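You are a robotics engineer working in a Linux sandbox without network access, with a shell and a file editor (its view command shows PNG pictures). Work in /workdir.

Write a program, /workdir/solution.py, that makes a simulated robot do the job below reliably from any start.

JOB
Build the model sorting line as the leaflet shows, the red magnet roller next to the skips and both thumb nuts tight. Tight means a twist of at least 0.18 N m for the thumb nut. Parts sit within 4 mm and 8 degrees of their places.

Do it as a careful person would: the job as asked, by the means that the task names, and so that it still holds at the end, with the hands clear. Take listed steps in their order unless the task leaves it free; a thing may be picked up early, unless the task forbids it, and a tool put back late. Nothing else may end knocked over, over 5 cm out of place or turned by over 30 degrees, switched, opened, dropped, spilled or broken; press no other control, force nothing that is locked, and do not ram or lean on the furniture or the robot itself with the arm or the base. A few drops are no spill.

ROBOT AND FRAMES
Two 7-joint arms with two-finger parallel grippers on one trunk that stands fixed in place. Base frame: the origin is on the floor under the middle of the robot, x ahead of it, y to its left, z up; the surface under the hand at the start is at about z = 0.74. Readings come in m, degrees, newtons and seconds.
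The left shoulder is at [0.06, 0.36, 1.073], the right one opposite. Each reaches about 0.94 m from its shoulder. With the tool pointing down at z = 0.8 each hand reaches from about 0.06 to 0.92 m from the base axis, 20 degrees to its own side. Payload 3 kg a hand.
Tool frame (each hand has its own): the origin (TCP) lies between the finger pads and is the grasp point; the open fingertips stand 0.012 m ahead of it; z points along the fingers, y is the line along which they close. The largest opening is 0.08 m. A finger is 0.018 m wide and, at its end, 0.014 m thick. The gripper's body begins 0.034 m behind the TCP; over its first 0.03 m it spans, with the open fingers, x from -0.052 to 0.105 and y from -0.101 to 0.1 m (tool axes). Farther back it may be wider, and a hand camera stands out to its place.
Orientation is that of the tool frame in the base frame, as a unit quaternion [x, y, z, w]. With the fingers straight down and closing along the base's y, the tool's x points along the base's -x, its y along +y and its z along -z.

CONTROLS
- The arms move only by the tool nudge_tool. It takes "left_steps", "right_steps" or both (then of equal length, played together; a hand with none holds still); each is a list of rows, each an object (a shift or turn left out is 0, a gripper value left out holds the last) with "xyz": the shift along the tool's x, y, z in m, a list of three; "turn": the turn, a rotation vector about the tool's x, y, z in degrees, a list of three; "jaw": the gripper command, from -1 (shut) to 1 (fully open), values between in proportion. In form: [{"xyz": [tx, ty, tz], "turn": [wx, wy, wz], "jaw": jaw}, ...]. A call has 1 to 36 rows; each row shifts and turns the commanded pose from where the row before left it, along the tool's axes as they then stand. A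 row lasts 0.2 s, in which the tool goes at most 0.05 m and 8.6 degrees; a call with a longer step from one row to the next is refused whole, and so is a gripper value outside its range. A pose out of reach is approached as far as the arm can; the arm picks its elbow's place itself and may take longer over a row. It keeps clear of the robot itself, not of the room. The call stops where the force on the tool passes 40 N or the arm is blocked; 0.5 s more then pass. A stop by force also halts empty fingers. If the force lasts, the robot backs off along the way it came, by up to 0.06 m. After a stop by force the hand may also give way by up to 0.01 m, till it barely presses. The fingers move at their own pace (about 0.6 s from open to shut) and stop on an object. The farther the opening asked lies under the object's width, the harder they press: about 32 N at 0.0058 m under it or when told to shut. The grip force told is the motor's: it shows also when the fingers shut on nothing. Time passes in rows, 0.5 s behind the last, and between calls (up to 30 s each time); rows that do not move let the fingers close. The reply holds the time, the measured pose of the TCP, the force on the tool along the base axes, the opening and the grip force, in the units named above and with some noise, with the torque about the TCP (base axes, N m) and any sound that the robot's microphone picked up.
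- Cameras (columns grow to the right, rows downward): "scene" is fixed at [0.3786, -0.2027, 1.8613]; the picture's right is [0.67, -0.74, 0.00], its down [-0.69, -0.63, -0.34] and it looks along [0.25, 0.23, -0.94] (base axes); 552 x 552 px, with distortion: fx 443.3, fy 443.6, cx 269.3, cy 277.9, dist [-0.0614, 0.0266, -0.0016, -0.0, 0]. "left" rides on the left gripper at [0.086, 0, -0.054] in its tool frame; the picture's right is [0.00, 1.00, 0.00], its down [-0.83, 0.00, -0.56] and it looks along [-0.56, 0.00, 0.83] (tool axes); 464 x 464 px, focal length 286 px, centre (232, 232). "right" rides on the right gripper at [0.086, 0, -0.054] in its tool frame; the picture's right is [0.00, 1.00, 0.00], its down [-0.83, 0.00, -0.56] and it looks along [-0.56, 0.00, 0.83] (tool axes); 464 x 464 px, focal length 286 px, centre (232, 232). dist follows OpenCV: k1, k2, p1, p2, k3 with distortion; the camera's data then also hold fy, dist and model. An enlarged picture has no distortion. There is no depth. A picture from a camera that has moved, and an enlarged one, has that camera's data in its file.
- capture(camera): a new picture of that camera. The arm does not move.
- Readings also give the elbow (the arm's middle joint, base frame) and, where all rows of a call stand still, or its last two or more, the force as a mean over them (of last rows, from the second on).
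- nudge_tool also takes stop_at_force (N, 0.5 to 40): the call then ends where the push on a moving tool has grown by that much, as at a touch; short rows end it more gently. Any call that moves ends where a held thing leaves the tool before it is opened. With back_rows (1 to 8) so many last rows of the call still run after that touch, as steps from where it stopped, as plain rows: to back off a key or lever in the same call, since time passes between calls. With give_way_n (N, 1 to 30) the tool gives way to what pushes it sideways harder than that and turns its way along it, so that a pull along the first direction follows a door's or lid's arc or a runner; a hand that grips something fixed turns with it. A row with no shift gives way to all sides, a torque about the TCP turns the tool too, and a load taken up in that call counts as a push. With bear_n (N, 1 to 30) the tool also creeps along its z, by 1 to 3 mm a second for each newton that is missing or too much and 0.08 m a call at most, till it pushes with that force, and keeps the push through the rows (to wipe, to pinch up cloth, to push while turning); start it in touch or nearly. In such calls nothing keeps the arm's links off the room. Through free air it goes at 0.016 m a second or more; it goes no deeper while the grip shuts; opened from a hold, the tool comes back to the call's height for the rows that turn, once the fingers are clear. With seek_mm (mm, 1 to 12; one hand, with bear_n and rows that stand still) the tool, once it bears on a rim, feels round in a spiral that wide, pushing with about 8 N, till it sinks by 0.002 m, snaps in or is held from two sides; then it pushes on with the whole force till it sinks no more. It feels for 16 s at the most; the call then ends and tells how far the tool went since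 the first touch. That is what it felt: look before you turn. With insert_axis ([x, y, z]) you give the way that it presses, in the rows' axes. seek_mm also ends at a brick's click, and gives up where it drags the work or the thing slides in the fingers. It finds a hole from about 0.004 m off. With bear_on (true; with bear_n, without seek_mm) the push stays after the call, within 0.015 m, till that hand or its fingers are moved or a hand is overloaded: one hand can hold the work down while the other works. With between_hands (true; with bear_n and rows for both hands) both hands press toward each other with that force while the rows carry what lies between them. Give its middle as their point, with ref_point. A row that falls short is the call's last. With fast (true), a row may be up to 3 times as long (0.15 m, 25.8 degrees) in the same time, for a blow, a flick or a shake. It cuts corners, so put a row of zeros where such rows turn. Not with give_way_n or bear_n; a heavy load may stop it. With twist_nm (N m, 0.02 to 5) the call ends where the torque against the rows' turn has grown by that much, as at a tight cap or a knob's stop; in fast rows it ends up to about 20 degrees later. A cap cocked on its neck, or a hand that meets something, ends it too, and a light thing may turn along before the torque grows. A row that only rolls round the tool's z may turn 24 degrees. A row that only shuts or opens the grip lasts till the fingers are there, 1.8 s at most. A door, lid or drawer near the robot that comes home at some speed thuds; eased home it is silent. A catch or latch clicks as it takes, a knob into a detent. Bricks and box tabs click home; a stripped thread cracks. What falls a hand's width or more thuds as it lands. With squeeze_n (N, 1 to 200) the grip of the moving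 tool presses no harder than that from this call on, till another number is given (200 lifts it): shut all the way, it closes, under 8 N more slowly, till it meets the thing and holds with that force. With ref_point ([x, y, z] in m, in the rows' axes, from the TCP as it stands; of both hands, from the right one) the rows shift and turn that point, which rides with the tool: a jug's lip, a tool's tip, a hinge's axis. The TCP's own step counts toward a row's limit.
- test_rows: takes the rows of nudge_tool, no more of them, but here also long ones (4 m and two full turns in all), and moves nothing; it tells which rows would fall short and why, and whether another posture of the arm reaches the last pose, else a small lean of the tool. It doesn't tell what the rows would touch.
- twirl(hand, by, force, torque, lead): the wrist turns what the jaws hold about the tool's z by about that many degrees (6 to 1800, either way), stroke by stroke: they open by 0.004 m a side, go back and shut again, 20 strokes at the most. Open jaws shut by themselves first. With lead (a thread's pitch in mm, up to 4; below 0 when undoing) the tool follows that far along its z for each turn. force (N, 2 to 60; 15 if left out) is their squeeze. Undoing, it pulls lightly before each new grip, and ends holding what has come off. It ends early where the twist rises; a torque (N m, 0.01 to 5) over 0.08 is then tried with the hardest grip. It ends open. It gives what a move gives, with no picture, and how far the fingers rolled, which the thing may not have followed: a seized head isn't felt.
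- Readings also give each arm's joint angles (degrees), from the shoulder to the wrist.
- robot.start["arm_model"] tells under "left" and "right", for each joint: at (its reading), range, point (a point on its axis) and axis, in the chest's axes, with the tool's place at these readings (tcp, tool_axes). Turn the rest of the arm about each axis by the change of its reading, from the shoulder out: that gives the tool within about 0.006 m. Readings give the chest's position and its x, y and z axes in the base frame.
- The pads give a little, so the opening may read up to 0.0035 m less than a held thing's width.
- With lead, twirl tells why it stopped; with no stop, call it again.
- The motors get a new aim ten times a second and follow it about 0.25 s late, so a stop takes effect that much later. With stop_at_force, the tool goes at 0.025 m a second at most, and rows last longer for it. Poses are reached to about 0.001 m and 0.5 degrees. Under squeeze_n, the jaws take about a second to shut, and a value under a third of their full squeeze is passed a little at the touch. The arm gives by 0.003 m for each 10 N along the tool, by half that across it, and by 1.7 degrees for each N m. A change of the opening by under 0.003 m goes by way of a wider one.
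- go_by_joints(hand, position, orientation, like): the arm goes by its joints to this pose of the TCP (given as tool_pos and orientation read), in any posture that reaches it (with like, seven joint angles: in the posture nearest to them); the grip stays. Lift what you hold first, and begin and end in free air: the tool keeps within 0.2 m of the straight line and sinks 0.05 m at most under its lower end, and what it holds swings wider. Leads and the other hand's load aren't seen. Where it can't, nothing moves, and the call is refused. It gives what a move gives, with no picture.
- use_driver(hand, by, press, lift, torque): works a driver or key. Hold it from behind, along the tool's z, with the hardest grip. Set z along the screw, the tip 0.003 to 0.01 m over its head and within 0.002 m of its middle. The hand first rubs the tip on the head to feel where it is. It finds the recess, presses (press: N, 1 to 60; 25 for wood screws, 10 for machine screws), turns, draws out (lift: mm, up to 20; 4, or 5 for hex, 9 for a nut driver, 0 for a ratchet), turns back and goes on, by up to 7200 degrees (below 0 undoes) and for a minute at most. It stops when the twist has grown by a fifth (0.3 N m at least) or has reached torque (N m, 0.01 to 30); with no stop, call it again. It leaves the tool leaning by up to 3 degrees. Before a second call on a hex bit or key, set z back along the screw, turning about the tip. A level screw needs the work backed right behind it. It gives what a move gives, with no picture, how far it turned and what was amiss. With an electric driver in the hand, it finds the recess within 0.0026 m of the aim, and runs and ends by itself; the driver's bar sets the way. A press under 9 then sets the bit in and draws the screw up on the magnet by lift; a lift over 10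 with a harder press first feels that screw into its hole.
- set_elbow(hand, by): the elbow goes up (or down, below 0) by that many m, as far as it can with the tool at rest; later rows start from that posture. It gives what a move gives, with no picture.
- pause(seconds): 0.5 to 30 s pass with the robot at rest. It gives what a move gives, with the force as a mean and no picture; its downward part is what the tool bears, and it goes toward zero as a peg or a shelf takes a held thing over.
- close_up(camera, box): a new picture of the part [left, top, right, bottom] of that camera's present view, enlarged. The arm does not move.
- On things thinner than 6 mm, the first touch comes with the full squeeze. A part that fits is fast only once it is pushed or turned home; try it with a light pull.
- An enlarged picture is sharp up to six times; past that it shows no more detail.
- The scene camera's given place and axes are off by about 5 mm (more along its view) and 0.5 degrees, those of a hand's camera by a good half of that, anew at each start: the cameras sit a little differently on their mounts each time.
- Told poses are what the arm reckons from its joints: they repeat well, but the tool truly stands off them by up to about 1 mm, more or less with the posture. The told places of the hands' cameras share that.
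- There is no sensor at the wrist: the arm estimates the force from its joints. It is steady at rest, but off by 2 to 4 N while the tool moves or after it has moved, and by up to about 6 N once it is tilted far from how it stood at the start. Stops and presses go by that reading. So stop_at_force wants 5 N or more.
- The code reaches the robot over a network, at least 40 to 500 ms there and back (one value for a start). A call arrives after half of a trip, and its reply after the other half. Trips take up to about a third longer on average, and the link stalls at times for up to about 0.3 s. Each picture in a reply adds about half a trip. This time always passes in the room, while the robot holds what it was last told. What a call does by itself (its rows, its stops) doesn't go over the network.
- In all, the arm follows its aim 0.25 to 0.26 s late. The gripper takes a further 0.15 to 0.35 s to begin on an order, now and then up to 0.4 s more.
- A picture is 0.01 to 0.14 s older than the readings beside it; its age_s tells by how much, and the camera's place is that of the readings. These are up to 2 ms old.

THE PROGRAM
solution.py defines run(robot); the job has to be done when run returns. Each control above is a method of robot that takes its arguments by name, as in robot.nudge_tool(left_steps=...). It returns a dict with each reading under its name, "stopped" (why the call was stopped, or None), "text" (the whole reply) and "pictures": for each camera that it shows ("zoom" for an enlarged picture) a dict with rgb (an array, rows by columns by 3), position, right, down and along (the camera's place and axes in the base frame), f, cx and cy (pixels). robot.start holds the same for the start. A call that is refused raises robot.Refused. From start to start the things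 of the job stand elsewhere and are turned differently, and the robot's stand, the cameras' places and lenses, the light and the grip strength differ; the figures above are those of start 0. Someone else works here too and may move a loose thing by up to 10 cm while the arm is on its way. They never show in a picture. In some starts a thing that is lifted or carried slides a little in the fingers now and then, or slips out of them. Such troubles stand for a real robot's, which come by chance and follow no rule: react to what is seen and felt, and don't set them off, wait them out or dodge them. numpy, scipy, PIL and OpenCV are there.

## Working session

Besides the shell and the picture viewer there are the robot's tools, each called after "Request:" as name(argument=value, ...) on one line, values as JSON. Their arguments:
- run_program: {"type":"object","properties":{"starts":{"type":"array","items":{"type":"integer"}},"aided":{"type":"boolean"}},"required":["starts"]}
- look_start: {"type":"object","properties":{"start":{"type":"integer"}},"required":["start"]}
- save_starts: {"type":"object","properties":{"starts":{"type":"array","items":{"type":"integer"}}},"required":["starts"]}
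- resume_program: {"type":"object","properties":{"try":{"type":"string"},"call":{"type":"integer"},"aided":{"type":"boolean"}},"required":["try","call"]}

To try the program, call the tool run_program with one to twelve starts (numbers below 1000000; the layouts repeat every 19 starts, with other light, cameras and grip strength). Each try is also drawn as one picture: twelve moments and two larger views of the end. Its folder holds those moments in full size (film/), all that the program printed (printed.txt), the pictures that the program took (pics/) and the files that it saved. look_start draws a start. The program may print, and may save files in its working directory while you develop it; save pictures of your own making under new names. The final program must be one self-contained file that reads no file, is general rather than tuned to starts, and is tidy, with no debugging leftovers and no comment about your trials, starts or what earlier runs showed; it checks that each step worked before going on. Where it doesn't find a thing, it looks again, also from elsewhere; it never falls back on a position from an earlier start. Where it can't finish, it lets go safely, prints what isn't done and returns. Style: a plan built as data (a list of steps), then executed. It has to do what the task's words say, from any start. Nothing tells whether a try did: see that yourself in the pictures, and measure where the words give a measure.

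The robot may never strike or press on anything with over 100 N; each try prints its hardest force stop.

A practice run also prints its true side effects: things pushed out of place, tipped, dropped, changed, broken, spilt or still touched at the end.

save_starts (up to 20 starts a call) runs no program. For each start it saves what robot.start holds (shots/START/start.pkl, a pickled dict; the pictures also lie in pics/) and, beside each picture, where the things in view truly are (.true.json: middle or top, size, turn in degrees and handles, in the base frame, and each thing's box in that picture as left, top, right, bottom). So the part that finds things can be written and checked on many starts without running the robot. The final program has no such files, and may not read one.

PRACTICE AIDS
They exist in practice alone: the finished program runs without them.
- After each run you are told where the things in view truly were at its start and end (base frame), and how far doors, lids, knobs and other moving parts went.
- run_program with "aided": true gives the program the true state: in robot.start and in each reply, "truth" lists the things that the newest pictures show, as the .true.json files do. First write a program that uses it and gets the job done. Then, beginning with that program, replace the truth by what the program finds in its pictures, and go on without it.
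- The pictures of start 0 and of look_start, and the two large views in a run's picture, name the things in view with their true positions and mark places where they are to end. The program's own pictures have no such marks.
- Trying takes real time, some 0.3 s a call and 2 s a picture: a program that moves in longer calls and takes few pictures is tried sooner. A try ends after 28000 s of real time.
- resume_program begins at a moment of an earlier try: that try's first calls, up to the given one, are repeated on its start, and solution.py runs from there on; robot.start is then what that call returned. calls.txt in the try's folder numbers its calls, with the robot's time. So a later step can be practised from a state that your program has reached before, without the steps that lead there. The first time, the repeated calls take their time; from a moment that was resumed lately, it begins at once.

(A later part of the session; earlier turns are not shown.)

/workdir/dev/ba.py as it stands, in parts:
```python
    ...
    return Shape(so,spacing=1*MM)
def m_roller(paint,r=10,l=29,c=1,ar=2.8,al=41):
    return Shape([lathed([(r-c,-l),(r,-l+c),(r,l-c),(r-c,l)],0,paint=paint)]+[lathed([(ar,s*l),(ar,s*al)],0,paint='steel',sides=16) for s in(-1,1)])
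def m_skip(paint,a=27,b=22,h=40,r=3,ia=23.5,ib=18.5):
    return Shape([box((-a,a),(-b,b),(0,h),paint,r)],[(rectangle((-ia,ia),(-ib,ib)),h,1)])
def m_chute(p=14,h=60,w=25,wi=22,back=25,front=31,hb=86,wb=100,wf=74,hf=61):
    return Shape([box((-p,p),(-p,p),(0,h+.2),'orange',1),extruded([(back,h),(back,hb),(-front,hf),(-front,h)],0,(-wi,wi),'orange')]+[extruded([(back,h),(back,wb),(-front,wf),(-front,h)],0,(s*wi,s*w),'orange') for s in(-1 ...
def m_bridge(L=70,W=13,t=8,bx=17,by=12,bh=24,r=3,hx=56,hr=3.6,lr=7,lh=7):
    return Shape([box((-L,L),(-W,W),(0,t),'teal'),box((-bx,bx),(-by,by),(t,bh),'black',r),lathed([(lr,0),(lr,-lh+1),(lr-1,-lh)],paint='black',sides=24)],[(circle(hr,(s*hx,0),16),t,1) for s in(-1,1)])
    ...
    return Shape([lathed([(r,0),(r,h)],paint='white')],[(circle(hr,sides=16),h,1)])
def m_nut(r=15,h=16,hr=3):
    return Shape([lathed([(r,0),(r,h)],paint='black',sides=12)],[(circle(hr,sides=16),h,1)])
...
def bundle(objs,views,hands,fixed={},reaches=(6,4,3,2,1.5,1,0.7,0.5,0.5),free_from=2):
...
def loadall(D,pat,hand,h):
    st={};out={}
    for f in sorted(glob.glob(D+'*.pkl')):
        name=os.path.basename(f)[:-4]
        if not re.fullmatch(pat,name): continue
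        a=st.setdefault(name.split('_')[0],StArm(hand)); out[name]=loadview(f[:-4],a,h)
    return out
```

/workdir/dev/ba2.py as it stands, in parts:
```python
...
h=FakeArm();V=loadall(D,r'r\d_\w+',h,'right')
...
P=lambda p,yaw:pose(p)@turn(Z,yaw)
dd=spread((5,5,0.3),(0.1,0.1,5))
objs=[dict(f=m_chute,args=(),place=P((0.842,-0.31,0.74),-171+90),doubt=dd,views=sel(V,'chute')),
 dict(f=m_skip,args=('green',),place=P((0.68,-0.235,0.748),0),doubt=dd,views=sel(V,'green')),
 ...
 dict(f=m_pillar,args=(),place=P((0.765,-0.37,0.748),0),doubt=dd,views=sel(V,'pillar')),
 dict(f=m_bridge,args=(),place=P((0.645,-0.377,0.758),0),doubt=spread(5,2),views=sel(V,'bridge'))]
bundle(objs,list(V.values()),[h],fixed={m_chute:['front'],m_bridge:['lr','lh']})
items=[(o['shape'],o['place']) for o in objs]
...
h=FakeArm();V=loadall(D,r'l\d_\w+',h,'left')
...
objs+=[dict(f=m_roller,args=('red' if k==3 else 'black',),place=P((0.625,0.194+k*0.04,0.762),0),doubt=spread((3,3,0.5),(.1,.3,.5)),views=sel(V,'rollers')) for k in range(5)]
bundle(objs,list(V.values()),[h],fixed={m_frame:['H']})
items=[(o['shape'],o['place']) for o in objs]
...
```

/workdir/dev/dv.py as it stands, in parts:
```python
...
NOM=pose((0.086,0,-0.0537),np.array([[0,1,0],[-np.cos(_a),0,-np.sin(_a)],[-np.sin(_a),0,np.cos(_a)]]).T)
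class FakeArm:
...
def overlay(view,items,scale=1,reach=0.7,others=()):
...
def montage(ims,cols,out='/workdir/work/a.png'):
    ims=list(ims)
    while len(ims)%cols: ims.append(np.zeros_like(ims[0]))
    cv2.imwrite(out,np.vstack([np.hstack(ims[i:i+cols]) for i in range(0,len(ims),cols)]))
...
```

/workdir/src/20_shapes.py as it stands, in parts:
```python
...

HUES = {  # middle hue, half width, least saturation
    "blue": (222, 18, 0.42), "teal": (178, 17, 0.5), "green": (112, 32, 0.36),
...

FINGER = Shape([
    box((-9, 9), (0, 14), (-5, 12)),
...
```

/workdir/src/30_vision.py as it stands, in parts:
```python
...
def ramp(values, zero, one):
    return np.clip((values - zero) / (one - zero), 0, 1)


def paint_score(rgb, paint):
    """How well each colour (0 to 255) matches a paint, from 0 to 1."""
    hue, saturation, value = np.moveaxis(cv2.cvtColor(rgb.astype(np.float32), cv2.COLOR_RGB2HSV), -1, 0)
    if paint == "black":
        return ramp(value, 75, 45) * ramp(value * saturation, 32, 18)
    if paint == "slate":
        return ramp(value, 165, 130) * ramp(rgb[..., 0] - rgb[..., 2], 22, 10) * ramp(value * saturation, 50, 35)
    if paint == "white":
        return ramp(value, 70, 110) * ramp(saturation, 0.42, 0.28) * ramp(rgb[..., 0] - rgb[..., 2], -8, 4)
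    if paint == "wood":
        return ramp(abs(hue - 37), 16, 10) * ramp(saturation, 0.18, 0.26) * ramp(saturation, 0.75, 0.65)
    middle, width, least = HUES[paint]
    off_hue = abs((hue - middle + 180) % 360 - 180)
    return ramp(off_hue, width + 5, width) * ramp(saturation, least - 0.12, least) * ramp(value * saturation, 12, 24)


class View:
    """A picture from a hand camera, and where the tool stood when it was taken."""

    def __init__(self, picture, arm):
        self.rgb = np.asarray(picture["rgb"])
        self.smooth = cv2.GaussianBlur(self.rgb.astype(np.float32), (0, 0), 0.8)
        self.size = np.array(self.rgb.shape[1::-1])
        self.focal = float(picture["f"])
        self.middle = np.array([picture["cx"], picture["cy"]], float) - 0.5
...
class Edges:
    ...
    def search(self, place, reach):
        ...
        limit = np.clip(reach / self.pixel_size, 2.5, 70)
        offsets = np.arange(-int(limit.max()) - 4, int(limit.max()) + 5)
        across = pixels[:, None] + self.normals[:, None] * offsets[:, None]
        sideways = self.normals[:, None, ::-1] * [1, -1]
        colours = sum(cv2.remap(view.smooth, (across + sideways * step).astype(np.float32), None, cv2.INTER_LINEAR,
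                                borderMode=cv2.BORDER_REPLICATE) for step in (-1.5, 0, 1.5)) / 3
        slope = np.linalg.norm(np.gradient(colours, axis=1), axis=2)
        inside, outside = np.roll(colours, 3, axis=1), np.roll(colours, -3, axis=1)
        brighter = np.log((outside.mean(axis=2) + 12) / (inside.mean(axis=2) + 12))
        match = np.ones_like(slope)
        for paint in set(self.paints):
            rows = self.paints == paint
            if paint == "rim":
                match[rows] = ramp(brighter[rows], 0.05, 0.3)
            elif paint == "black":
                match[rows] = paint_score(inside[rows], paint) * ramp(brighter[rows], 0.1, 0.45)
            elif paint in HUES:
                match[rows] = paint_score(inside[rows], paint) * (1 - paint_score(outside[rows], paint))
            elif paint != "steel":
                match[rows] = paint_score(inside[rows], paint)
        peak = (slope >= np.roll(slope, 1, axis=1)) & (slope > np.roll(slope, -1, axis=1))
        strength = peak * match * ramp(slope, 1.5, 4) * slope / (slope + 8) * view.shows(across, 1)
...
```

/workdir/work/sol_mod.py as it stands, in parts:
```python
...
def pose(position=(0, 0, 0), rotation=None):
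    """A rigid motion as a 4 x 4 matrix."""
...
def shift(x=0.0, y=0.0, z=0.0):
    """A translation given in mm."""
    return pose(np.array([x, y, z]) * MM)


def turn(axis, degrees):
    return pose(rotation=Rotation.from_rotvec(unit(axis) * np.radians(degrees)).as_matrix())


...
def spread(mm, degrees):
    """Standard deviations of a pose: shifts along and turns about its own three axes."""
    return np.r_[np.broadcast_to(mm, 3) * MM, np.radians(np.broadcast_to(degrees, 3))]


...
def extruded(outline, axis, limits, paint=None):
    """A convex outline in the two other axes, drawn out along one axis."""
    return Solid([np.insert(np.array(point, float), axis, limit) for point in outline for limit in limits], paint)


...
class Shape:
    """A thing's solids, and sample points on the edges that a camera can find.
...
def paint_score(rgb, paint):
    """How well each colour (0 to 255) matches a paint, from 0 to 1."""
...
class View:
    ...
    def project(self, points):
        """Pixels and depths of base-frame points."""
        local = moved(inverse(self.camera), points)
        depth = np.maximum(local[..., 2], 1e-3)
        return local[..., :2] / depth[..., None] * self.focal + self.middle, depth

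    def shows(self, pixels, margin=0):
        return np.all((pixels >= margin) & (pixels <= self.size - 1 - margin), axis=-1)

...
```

View /workdir/work/a.png

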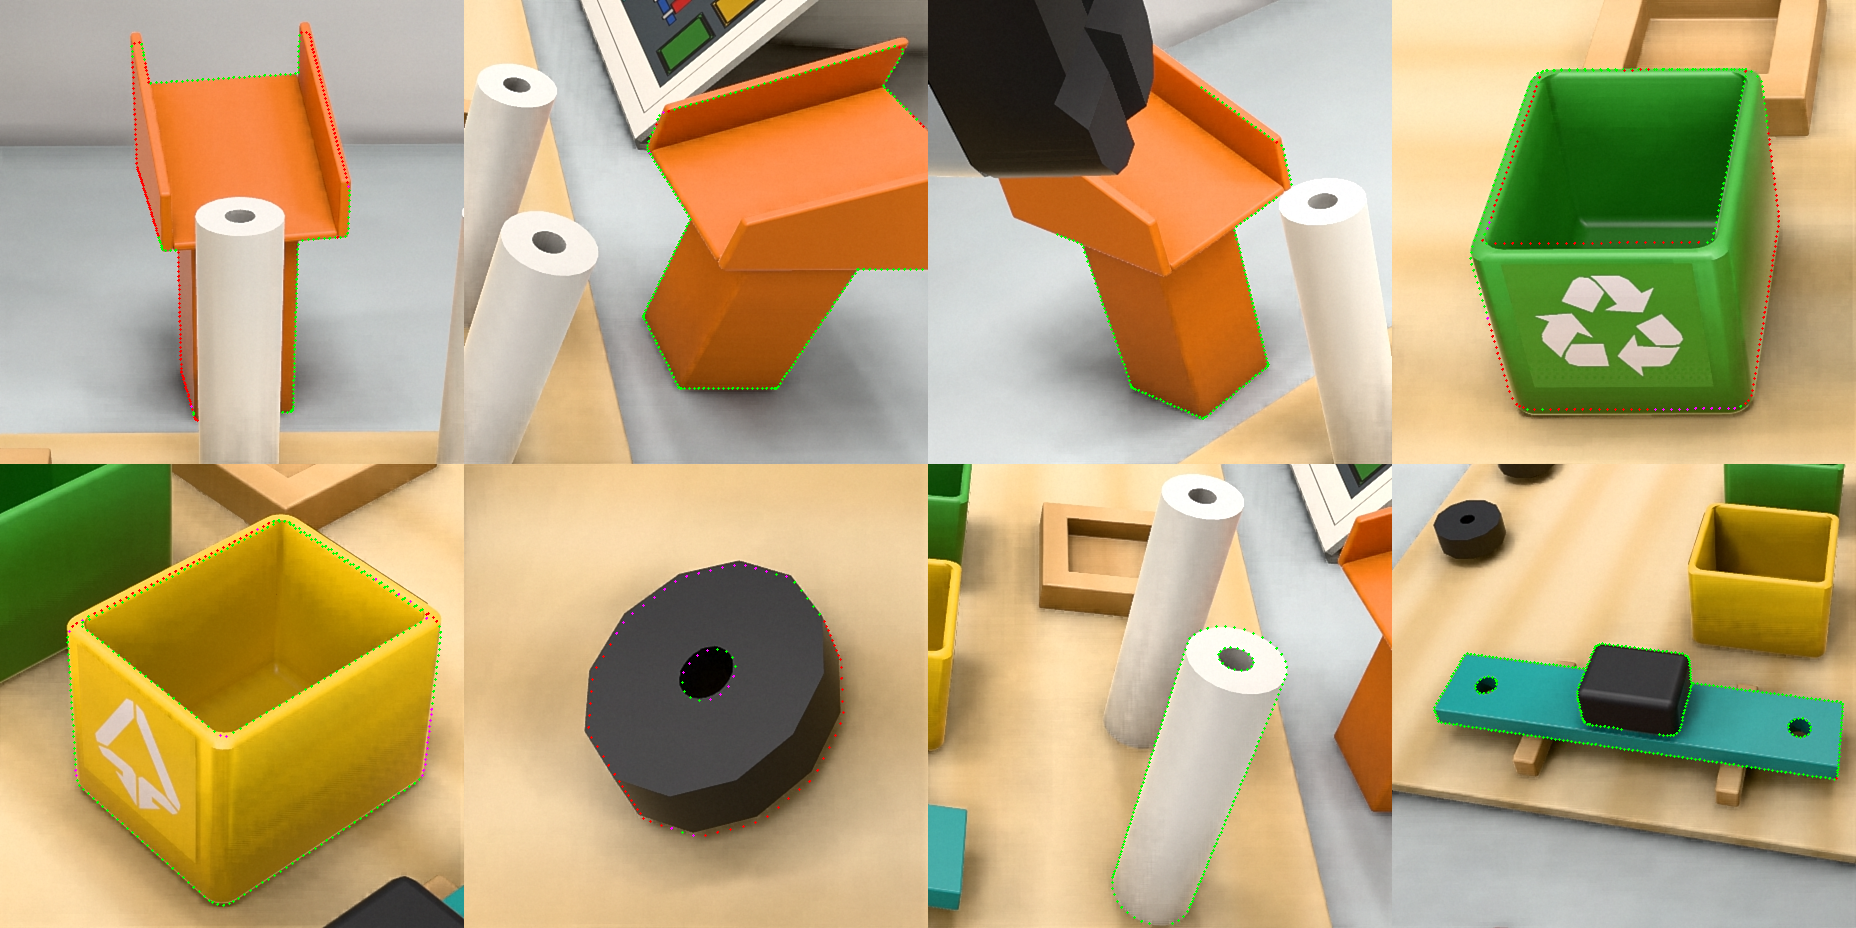

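View /workdir/work/b.png

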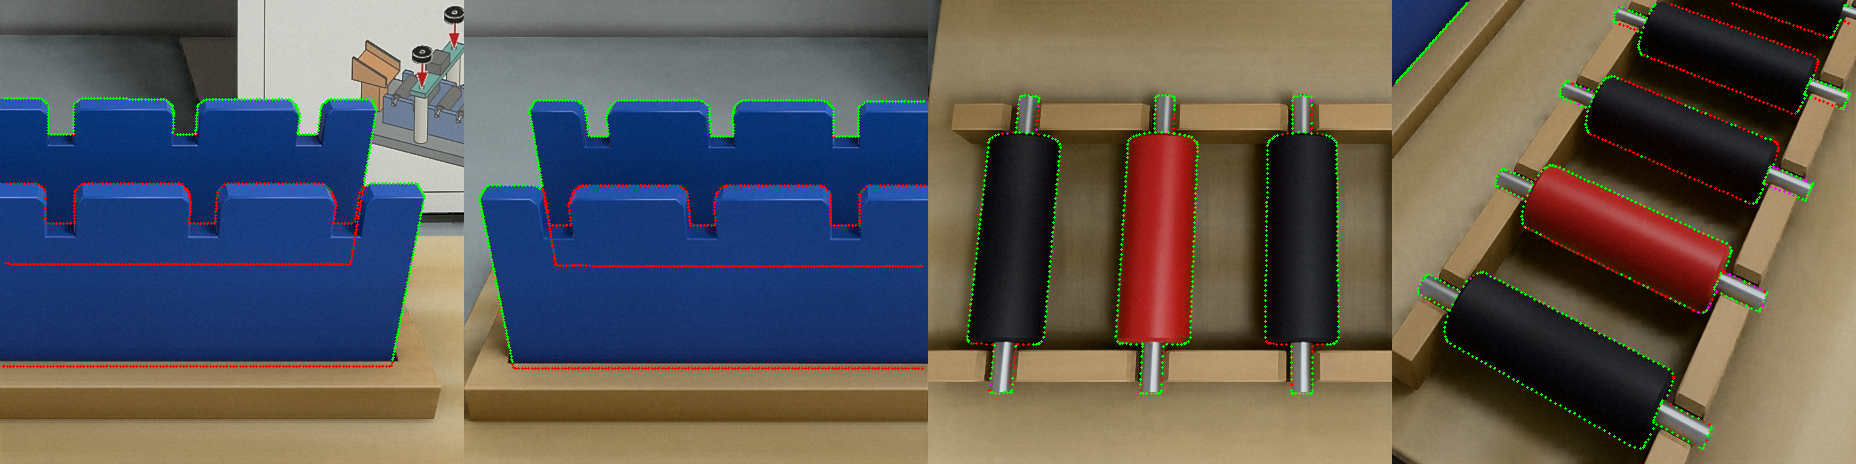

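```bash
cd /workdir/dev && python3 - <<'E'
from ba import *
for D,pat,hn,pts in [('/workdir/runs/006_start5/',r'r\d','right',[(0.6,-0.3,0.748),(0.72,-0.43,0.74)]),('/workdir/runs/006_start5/',r'l\d|lb\d|f\d','left',[(0.69,0.16,0.748),(0.6,0.07,0.763)]),('/workdir/runs/005_start1/',r'b\d','right',[(0.7,0.05,0.748),(0.6,0.07,0.763)])]:
    V=loadall(D,pat,FakeArm(),hn)
    for n,v in V.items():
        o=[]
        for p in pts:
            u=v.project(np.array(p))[0].round().astype(int)
            o.append(np.median(v.rgb[u[1]-2:u[1]+3,u[0]-2:u[0]+3].reshape(-1,3),0) if v.shows(u,3) else None)
        w=paint_score(v.smooth,'wood')>0.9
        print(n,*o,'mean',v.rgb.mean().round(),'wood',w.mean().round(2),np.percentile(v.smooth[w],70,axis=0).round())
E
```

```text
r0 [198. 171. 130.] [166. 170. 169.] mean 136.0 wood 0.27 [200. 171. 125.]
r1 [209. 182. 137.] [189. 193. 193.] mean 147.0 wood 0.27 [214. 183. 135.]
r2 [224. 195. 148.] [163. 167. 166.] mean 137.0 wood 0.21 [210. 179. 132.]
r3 [234. 204. 157.] [146. 150. 149.] mean 127.0 wood 0.18 [210. 179. 131.]
r4 [216. 187. 143.] [170. 174. 173.] mean 130.0 wood 0.28 [202. 171. 125.]
r5 [236. 206. 159.] [181. 186. 185.] mean 135.0 wood 0.27 [204. 175. 130.]
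f0 [144. 126.  87.] [73. 83. 92.] mean 138.0 wood 0.23 [196. 175. 132.]
f1 [135. 118.  82.] [68. 77. 86.] mean 128.0 wood 0.23 [183. 163. 122.]
f2 [136. 117.  81.] [67. 76. 85.] mean 129.0 wood 0.23 [183. 163. 123.]
l0 [171. 150. 112.] [ 89. 100. 108.] mean 112.0 wood 0.29 [179. 159. 120.]
l1 [188. 165. 118.] None mean 123.0 wood 0.31 [194. 172. 129.]
l2 [178. 156. 114.] [ 89. 100. 110.] mean 117.0 wood 0.24 [176. 157. 121.]
l3 [148. 128.  92.] None mean 99.0 wood 0.32 [159. 139. 102.]
l4 [186. 164. 122.] [ 98. 110. 120.] mean 124.0 wood 0.27 [181. 160. 123.]
lb0 [146. 127.  89.] [ 82.  92. 100.] mean 132.0 wood 0.24 [197. 175. 130.]
lb1 [175. 154. 109.] [ 83.  96. 105.] mean 125.0 wood 0.15 [185. 164. 124.]
lb2 [136. 118.  82.] [68. 77. 84.] mean 129.0 wood 0.23 [183. 164. 123.]
b0 [151. 121.  75.] [62. 66. 69.] mean 120.0 wood 0.25 [181. 151. 106.]
b1 [168. 136.  87.] [90. 93. 97.] mean 121.0 wood 0.25 [180. 151. 107.]
b2 [211. 173. 115.] [ 88.  95. 100.] mean 135.0 wood 0.19 [203. 169. 118.]
b3 [182. 149. 100.] [79. 83. 88.] mean 113.0 wood 0.27 [170. 142.  99.]
b4 [213. 174. 118.] [110. 114. 118.] mean 140.0 wood 0.32 [206. 173. 125.]
```

```bash
cd /workdir/dev && python3 - <<'E'
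from ba import *
V=loadall('/workdir/runs/006_start5/',r'(r1|l1).*',FakeArm(),'right')
for n,v in V.items():
    if '_' not in n: continue
    p=V[n.split('_')[0]];k=p.focal/v.focal
    a=(np.array([0,0])-v.middle)*k+p.middle;b=(np.array([463,463])-v.middle)*k+p.middle
    a=a.round().astype(int);b=b.round().astype(int)
    print(n,v.rgb.mean((0,1)).round(),p.rgb[a[1]:b[1]+1,a[0]:b[0]+1].mean((0,1)).round())
E
python3 - <<'E'
import re
s=open('/workdir/src/30_vision.py').read()
s=s.replace('return ramp(value, 75, 45) * ramp(value * saturation, 32, 18)','return ramp(value, 100, 70) * ramp(value * saturation, 32, 18)')
open('/workdir/src/30_vision.py','w').write(s)
s=open('/workdir/dev/ba2.py').read()
s=s.replace("fixed={m_chute:['front'],m_bridge:['lr','lh']}","fixed={m_chute:['front','w'],m_bridge:['lr','lh','L'],m_pillar:['h'],m_skip:['a','h']}").replace("P((0.842,-0.31,0.74)","P((0.847,-0.309,0.74)")
s=s.replace("fixed={m_frame:['H']}","fixed={m_frame:['H','L'],m_roller:['al']}")
s=s.replace("P((0.645,-0.377,0.758),0)","P((0.645,-0.377,0.756),0)")
s=s.replace("h=FakeArm();V=loadall(D,r'l\\d_\\w+',h,'left')","h=FakeArm();V=loadall(D,r'l\\d_\\w+',h,'left');h.mount=NOM@shift(0.5,1.4,-2)")
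s=s.replace("bundle(objs,list(V.values()),[h],fixed={m_frame","objs.append(dict(f=m_stand,args=(),place=P((0.75,0.275,0.748),0),doubt=spread(.3,.1),views=[]))\nbundle(objs,list(V.values()),[h],fixed={m_frame")
s=s.replace("from ba import *","from ba import *\ndef m_stand(): return Shape([box((-45,45),(-98,98),(0,12))])")
open('/workdir/dev/ba2.py','w').write(s)
s=open('/workdir/dev/ba.py').read()
s=s.replace("p=14,h=60,w=25,wi=22,back=25,front=31,hb=86,wb=100,wf=74,hf=61","p=15,h=63,w=25,wi=22,back=25,front=31,hb=87,wb=100,wf=75,hf=64").replace("bx=17,by=12,bh=24,r=3","bx=17,by=12,bh=26,r=3").replace("def m_nut(r=15,h=16","def m_nut(r=15,h=14").replace("l=29,c=1,ar=2.8","l=28.5,c=1,ar=2.9").replace("ia=23.5,ib=18.5","ia=24,ib=19")
open('/workdir/dev/ba.py','w').write(s)
E
time python3 ba2.py
```

```text
l1_frames1 [ 87.  97. 115.] [ 84.  95. 112.]
l1_frames2 [ 73.  86. 107.] [ 70.  84. 105.]
l1_rollers [98. 82. 63.] [100.  82.  63.]
l1_rollers2 [110.  96.  73.] [103.  90.  68.]
r1_board [168. 168. 127.] [152. 151. 111.]
r1_bridge [197. 187. 155.] [160. 152. 124.]
r1_chute [195. 174. 157.] [175. 155. 137.]
r1_green [159. 166. 100.] [136. 138.  80.]
r1_nut0 [184. 160. 123.] [159. 136. 102.]
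r1_nut1 [177. 153. 117.] [146. 125.  92.]
r1_pillar [195. 174. 142.] [183. 163. 131.]
r1_yellow [195. 160.  85.] [174. 142.  73.]
mount [ 2.63 -0.1  -0.59 -0.26  0.08  0.33] [0.52 0.22 0.24 0.03 0.1  0.11]
noise rms [0.252 0.088 0.09  0.083 0.09  0.042]
m_chute () 0.72 [ 0.37 -1.99 -0.52 -0.15 -0.01  0.41] [ 0.845 -0.31   0.74 ]
m_skip ('green',) 0.55 [ 0.38  0.53 -0.41 -0.02 -0.29  0.01] [ 0.68  -0.234  0.748]
m_skip ('yellow',) 0.72 [ 0.59  0.2  -1.66 -0.02  0.    0.09] [ 0.681 -0.31   0.746]
m_nut () 0.65 [-0.38 -0.29  1.97 -0.01  0.02 -0.13] [ 0.543 -0.225  0.75 ]
m_nut () 0.72 [ 0.06  0.33  2.    0.02 -0.04 -0.15] [ 0.541 -0.288  0.75 ]
m_pillar () 0.97 [  0.67   0.33  -0.63  -0.04  -0.1  -10.73] [ 0.766 -0.31   0.747]
m_pillar () 0.98 [ 0.68  0.2  -0.62  0.01 -0.08 -2.9 ] [ 0.766 -0.37   0.747]
m_bridge () 0.72 [ 0.54  0.03 -0.26 -0.03 -0.15  0.07] [ 0.645 -0.377  0.756]
m_chute p=14.90(0.02) h=62.79(0.10) w=25.00 wi=22.07(0.08) back=25.30(0.12) front=31.00 hb=86.01(0.12) wb=96.67(0.18) wf=73.85(0.17) hf=64.00(3.00)
m_skip a=27.00 b=22.22(0.03) h=40.00 r=2.95(0.07) ia=24.40(0.02) ib=19.37(0.02)
m_nut r=14.99(0.02) h=12.39(0.15) hr=3.36(0.03)
m_pillar r=10.06(0.01) h=85.00 hr=3.48(0.04)
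m_bridge L=70.00 W=12.81(0.04) t=7.77(0.12) bx=16.97(0.06) by=11.95(0.08) bh=26.11(0.12) r=3.23(0.20) hx=56.14(0.06) hr=3.86(0.04) lr=7.00 lh=7.00
mount [ 1.02  1.11 -1.64 -0.07 -0.12  0.2 ] [0.43 0.26 0.25 0.04 0.08 0.09]
noise rms [0.158 0.091 0.108 0.064 0.029 0.026]
m_frame () 0.82 [ 1.3   0.08  0.05  0.02 -0.12 -0.03] [0.723 0.275 0.751]
m_frame () 0.97 [ 1.49  0.02  0.16 -0.01 -0.21 -0.04] [0.779 0.275 0.751]
m_roller ('black',) 0.75 [ 0.96  0.32 -0.12  0.   -0.08 -0.07] [0.626 0.194 0.762]
m_roller ('black',) 0.64 [ 1.01  0.39 -0.17 -0.   -0.01 -0.1 ] [0.626 0.234 0.762]
m_roller ('black',) 0.77 [ 1.03  0.46 -0.12  0.   -0.03 -0.07] [0.626 0.275 0.762]
m_roller ('red',) 0.82 [ 1.05  0.67  0.04 -0.   -0.09 -0.06] [0.626 0.315 0.762]
m_roller ('black',) 0.88 [ 1.09  0.63 -0.12  0.   -0.04 -0.03] [0.626 0.355 0.762]
m_stand () 0.0 [0. 0. 0. 0. 0. 0.] [0.75  0.275 0.748]
m_frame L=90.00 t=3.76(0.03) H=56.00 hb=44.95(0.06) w=3.72(0.03) c=1.91(0.08) cz=1.84(0.07) pitch=36.09(0.02)
m_roller r=9.93(0.01) l=28.01(0.03) c=0.89(0.06) ar=2.79(0.02) al=41.00
m_stand 
real	0m34.010s
user	0m47.295s
sys	0m0.248s
```

View /workdir/work/a.png

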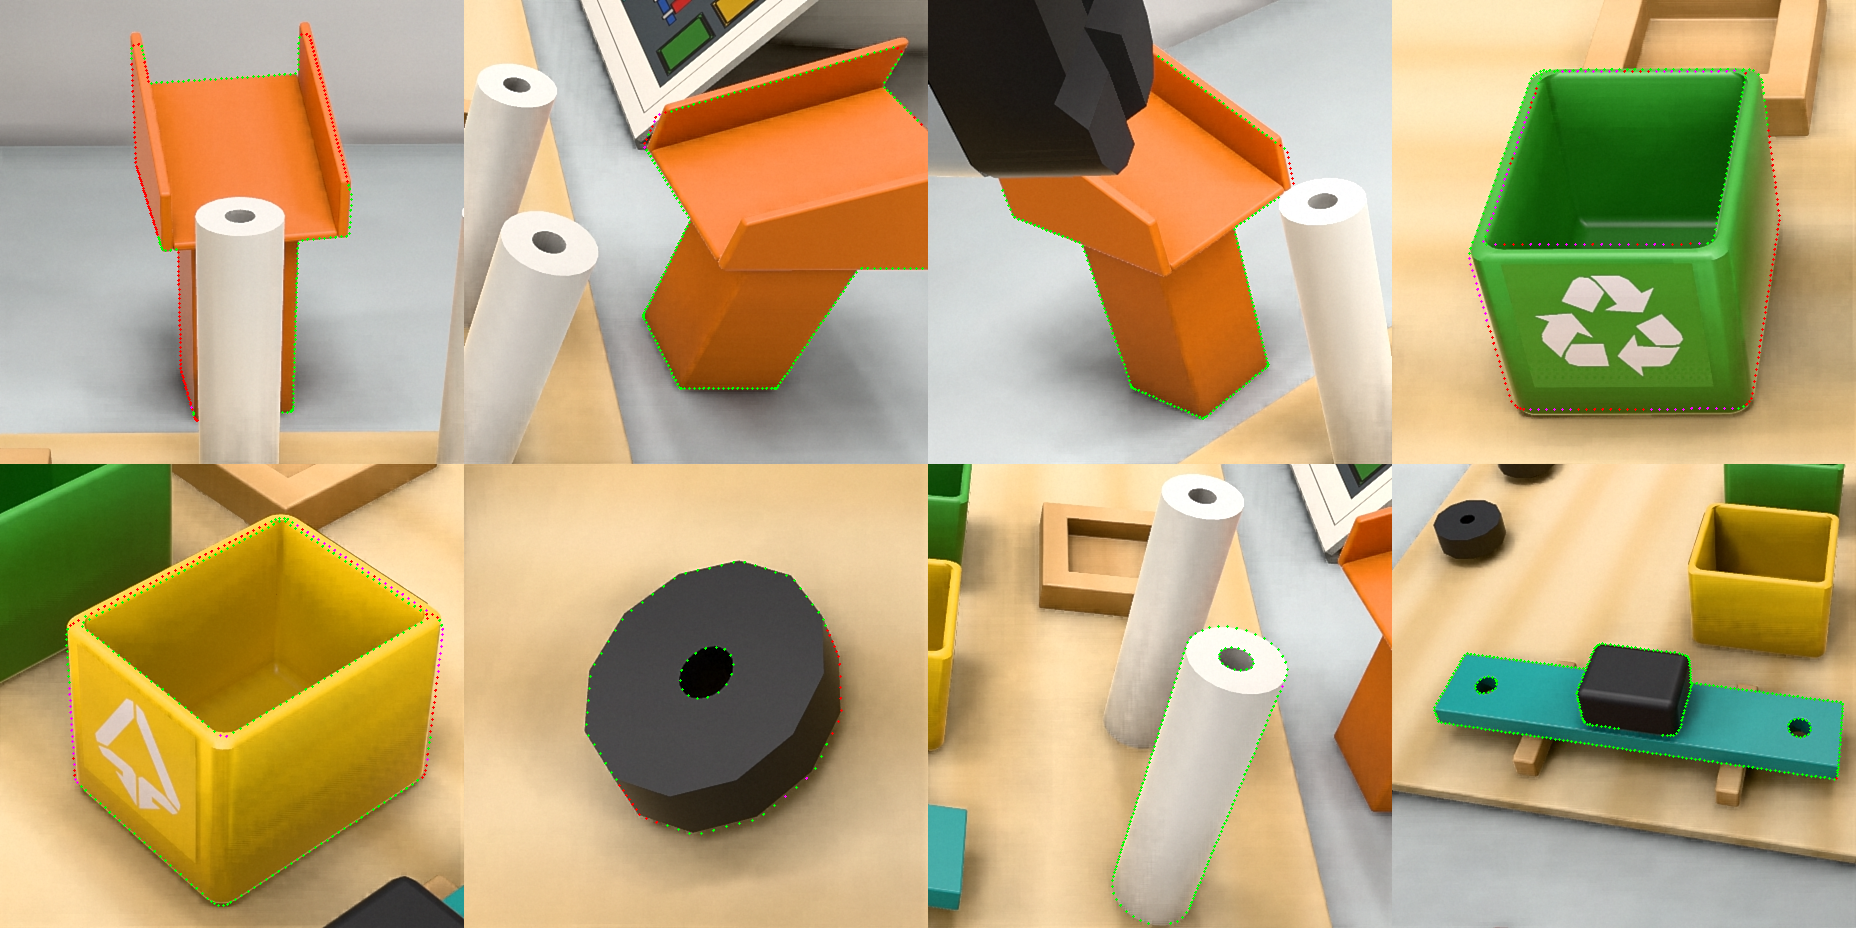

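```bash
cd /workdir && python3 - <<'E'
s=open('src/30_vision.py').read()
a=s.index('def paint_score'); b=s.index('class View')
s=s[:a]+'''def tint(rgb):
    """Colour without brightness."""
    return (rgb + 8) / (rgb.sum(axis=-1, keepdims=True) + 24)


def off_colour(rgb, paint):
    return np.linalg.norm(tint(rgb) - tint(np.array(COLOURS[paint], float)), axis=-1)


def paint_score(rgb, paint):
    """How well each colour matches a paint, from 0 to 1."""
    value, off = rgb.max(axis=-1), off_colour(rgb, paint)
    if paint == "black":
        return ramp(value, 100, 70) * ramp(value - rgb.min(axis=-1), 32, 18)
    if paint == "slate":
        return ramp(value, 175, 140) * ramp(off, 0.17, 0.12) * ramp(rgb[..., 0] - rgb[..., 2], 20, 8)
    if paint == "white":
        return ramp(value, 70, 110) * ramp(off, 0.075, 0.045)
    if paint == "wood":
        return ramp(value, 70, 110) * ramp(off, 0.09, 0.05)
    return ramp(off, 0.26, 0.14)


def edge_match(inside, outside, paint):
    """How well the colours on the two sides of an edge suit the border of a paint."""
    brighter = np.log((outside.mean(axis=-1) + 12) / (inside.mean(axis=-1) + 12))
    if paint == "steel":
        return np.ones_like(brighter)
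    if paint == "rim":
        return ramp(brighter, 0.05, 0.3)
    match = paint_score(inside, paint)
    if paint == "black":
        return match * ramp(brighter, 0.1, 0.45)
    if paint in ("slate", "white"):
        return match
    off = off_colour(outside, paint)
    return match * ramp(off - off_colour(inside, paint), 0.02, 0.1) * ramp(off, 0.07, 0.17)


'''+s[b:]
a=s.index('        brighter = np.log((outside.mean(axis=2)'); b=s.index('        peak = ')
s=s[:a]+'''        match = np.ones_like(slope)
        for paint in set(self.paints):
            rows = self.paints == paint
            match[rows] = edge_match(inside[rows], outside[rows], paint)
'''+s[b:]
open('src/30_vision.py','w').write(s)
s=open('src/20_shapes.py').read()
a=s.index('HUES = {'); b=s.index('FINGER = ')
s=s[:a]+'''COLOURS = {
    "blue": (22, 52, 112), "teal": (10, 125, 120), "green": (45, 120, 30), "yellow": (200, 155, 10),
    "orange": (215, 105, 12), "red": (190, 35, 25), "black": (30, 30, 30), "white": (205, 195, 180),
    "slate": (80, 88, 98), "wood": (205, 175, 125),
}

'''+s[b:]
open('src/20_shapes.py','w').write(s)
E
cd dev && cat > ba3.py <<'E'
from ba import *
P=lambda p,yaw:pose(p)@turn(Z,yaw)
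dd=spread((5,5,1),(0.1,0.1,5))
def m_chute(p=15,h=63,w=25,wi=22,back=25,front=31,hb=86,wb=99,wf=75,hf=64,tip=1.):
    return Shape([box((-p,p),(-p,p),(0,h+.2),'orange',1),extruded([(back,h),(back,hb),(-front,hf),(-front,h)],0,(-wi,wi),'orange')]+[extruded([(back,h),(back,wb-tip),(back-tip*1.5,wb-tip*.6),(-front,wf),(-front,h)],0,(s*wi,s*w),'orange') for s in(-1,1)])
D='/workdir/runs/006_start12/'
h=FakeArm();V=loadall(D,r'c\d_\w+',h,'right')
h2=FakeArm();V2=loadall('/workdir/runs/006_start5/',r'r\d_(chute|green|yellow|pillar)',h2,'right')
sel=lambda V,*k:[v for n,v in V.items() if any(n.split('_')[1].startswith(x) for x in k)]
objs=[dict(f=m_chute,args=(),place=P((0.739,0.036,0.748),25+90)@shift(0,3,0),doubt=dd,views=list(V.values())),
dict(f=m_chute,args=(),place=P((0.845,-0.31,0.74),-171+90),doubt=dd,views=sel(V2,'chute')),
 dict(f=m_skip,args=('green',),place=P((0.68,-0.235,0.748),0),doubt=dd,views=sel(V2,'green')),
 dict(f=m_skip,args=('yellow',),place=P((0.68,-0.31,0.748),0),doubt=dd,views=sel(V2,'yellow')),
 dict(f=m_pillar,args=(),place=P((0.765,-0.31,0.748),0),doubt=dd,views=sel(V2,'pillar')),
 dict(f=m_pillar,args=(),place=P((0.765,-0.37,0.748),0),doubt=dd,views=sel(V2,'pillar'))]
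bundle(objs,list(V.values())+list(V2.values()),[h,h2],fixed={m_chute:['w','tip'],m_pillar:['h']})
it=[(o['shape'],o['place']) for o in objs]
montage([overlay(v,it[:1]) for v in V.values()]+[overlay(V2[n],it[2:4]) for n in ['r1_green','r3_green','r2_yellow','r4_yellow']],4)
E
python3 ba3.py
```

```text
mount [ 0.29  0.56 -2.1  -0.22 -0.    0.2 ] [0.82 0.71 0.73 0.09 0.17 0.19]
mount [ 3.39  0.63 -1.63 -0.24 -0.06  0.45] [0.55 0.35 0.41 0.04 0.1  0.11]
noise rms [0.296 0.182 0.26  0.052 0.053 0.042]
m_chute () 0.98 [ 0.71 -0.2  -0.22  0.03 -0.02 -0.27] [0.736 0.035 0.748]
m_chute () 0.81 [ 0.13 -0.03 -0.07 -0.05  0.05  0.16] [ 0.845 -0.31   0.74 ]
m_skip ('green',) 0.6 [ 0.18  0.58 -0.2   0.   -0.26 -0.05] [ 0.68  -0.234  0.748]
m_skip ('yellow',) 0.83 [ 0.07  0.3  -1.04  0.01 -0.02 -0.13] [ 0.68  -0.31   0.747]
m_pillar () 0.96 [  0.37   0.1    0.25  -0.08  -0.   -10.87] [ 0.765 -0.31   0.748]
m_pillar () 0.97 [ 0.21 -0.03  0.22 -0.    0.05 -3.21] [ 0.765 -0.37   0.748]
m_chute p=14.90(0.02) h=62.28(0.10) w=25.00 wi=22.06(0.06) back=25.76(0.09) front=29.65(0.08) hb=86.01(0.12) wb=98.44(0.19) wf=76.96(0.16) hf=63.76(0.15) tip=1.00
m_skip a=27.22(0.03) b=22.30(0.03) h=40.72(0.07) r=3.90(0.09) ia=24.33(0.03) ib=19.40(0.02)
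m_pillar r=10.08(0.02) h=85.00 hr=3.48(0.04)
```

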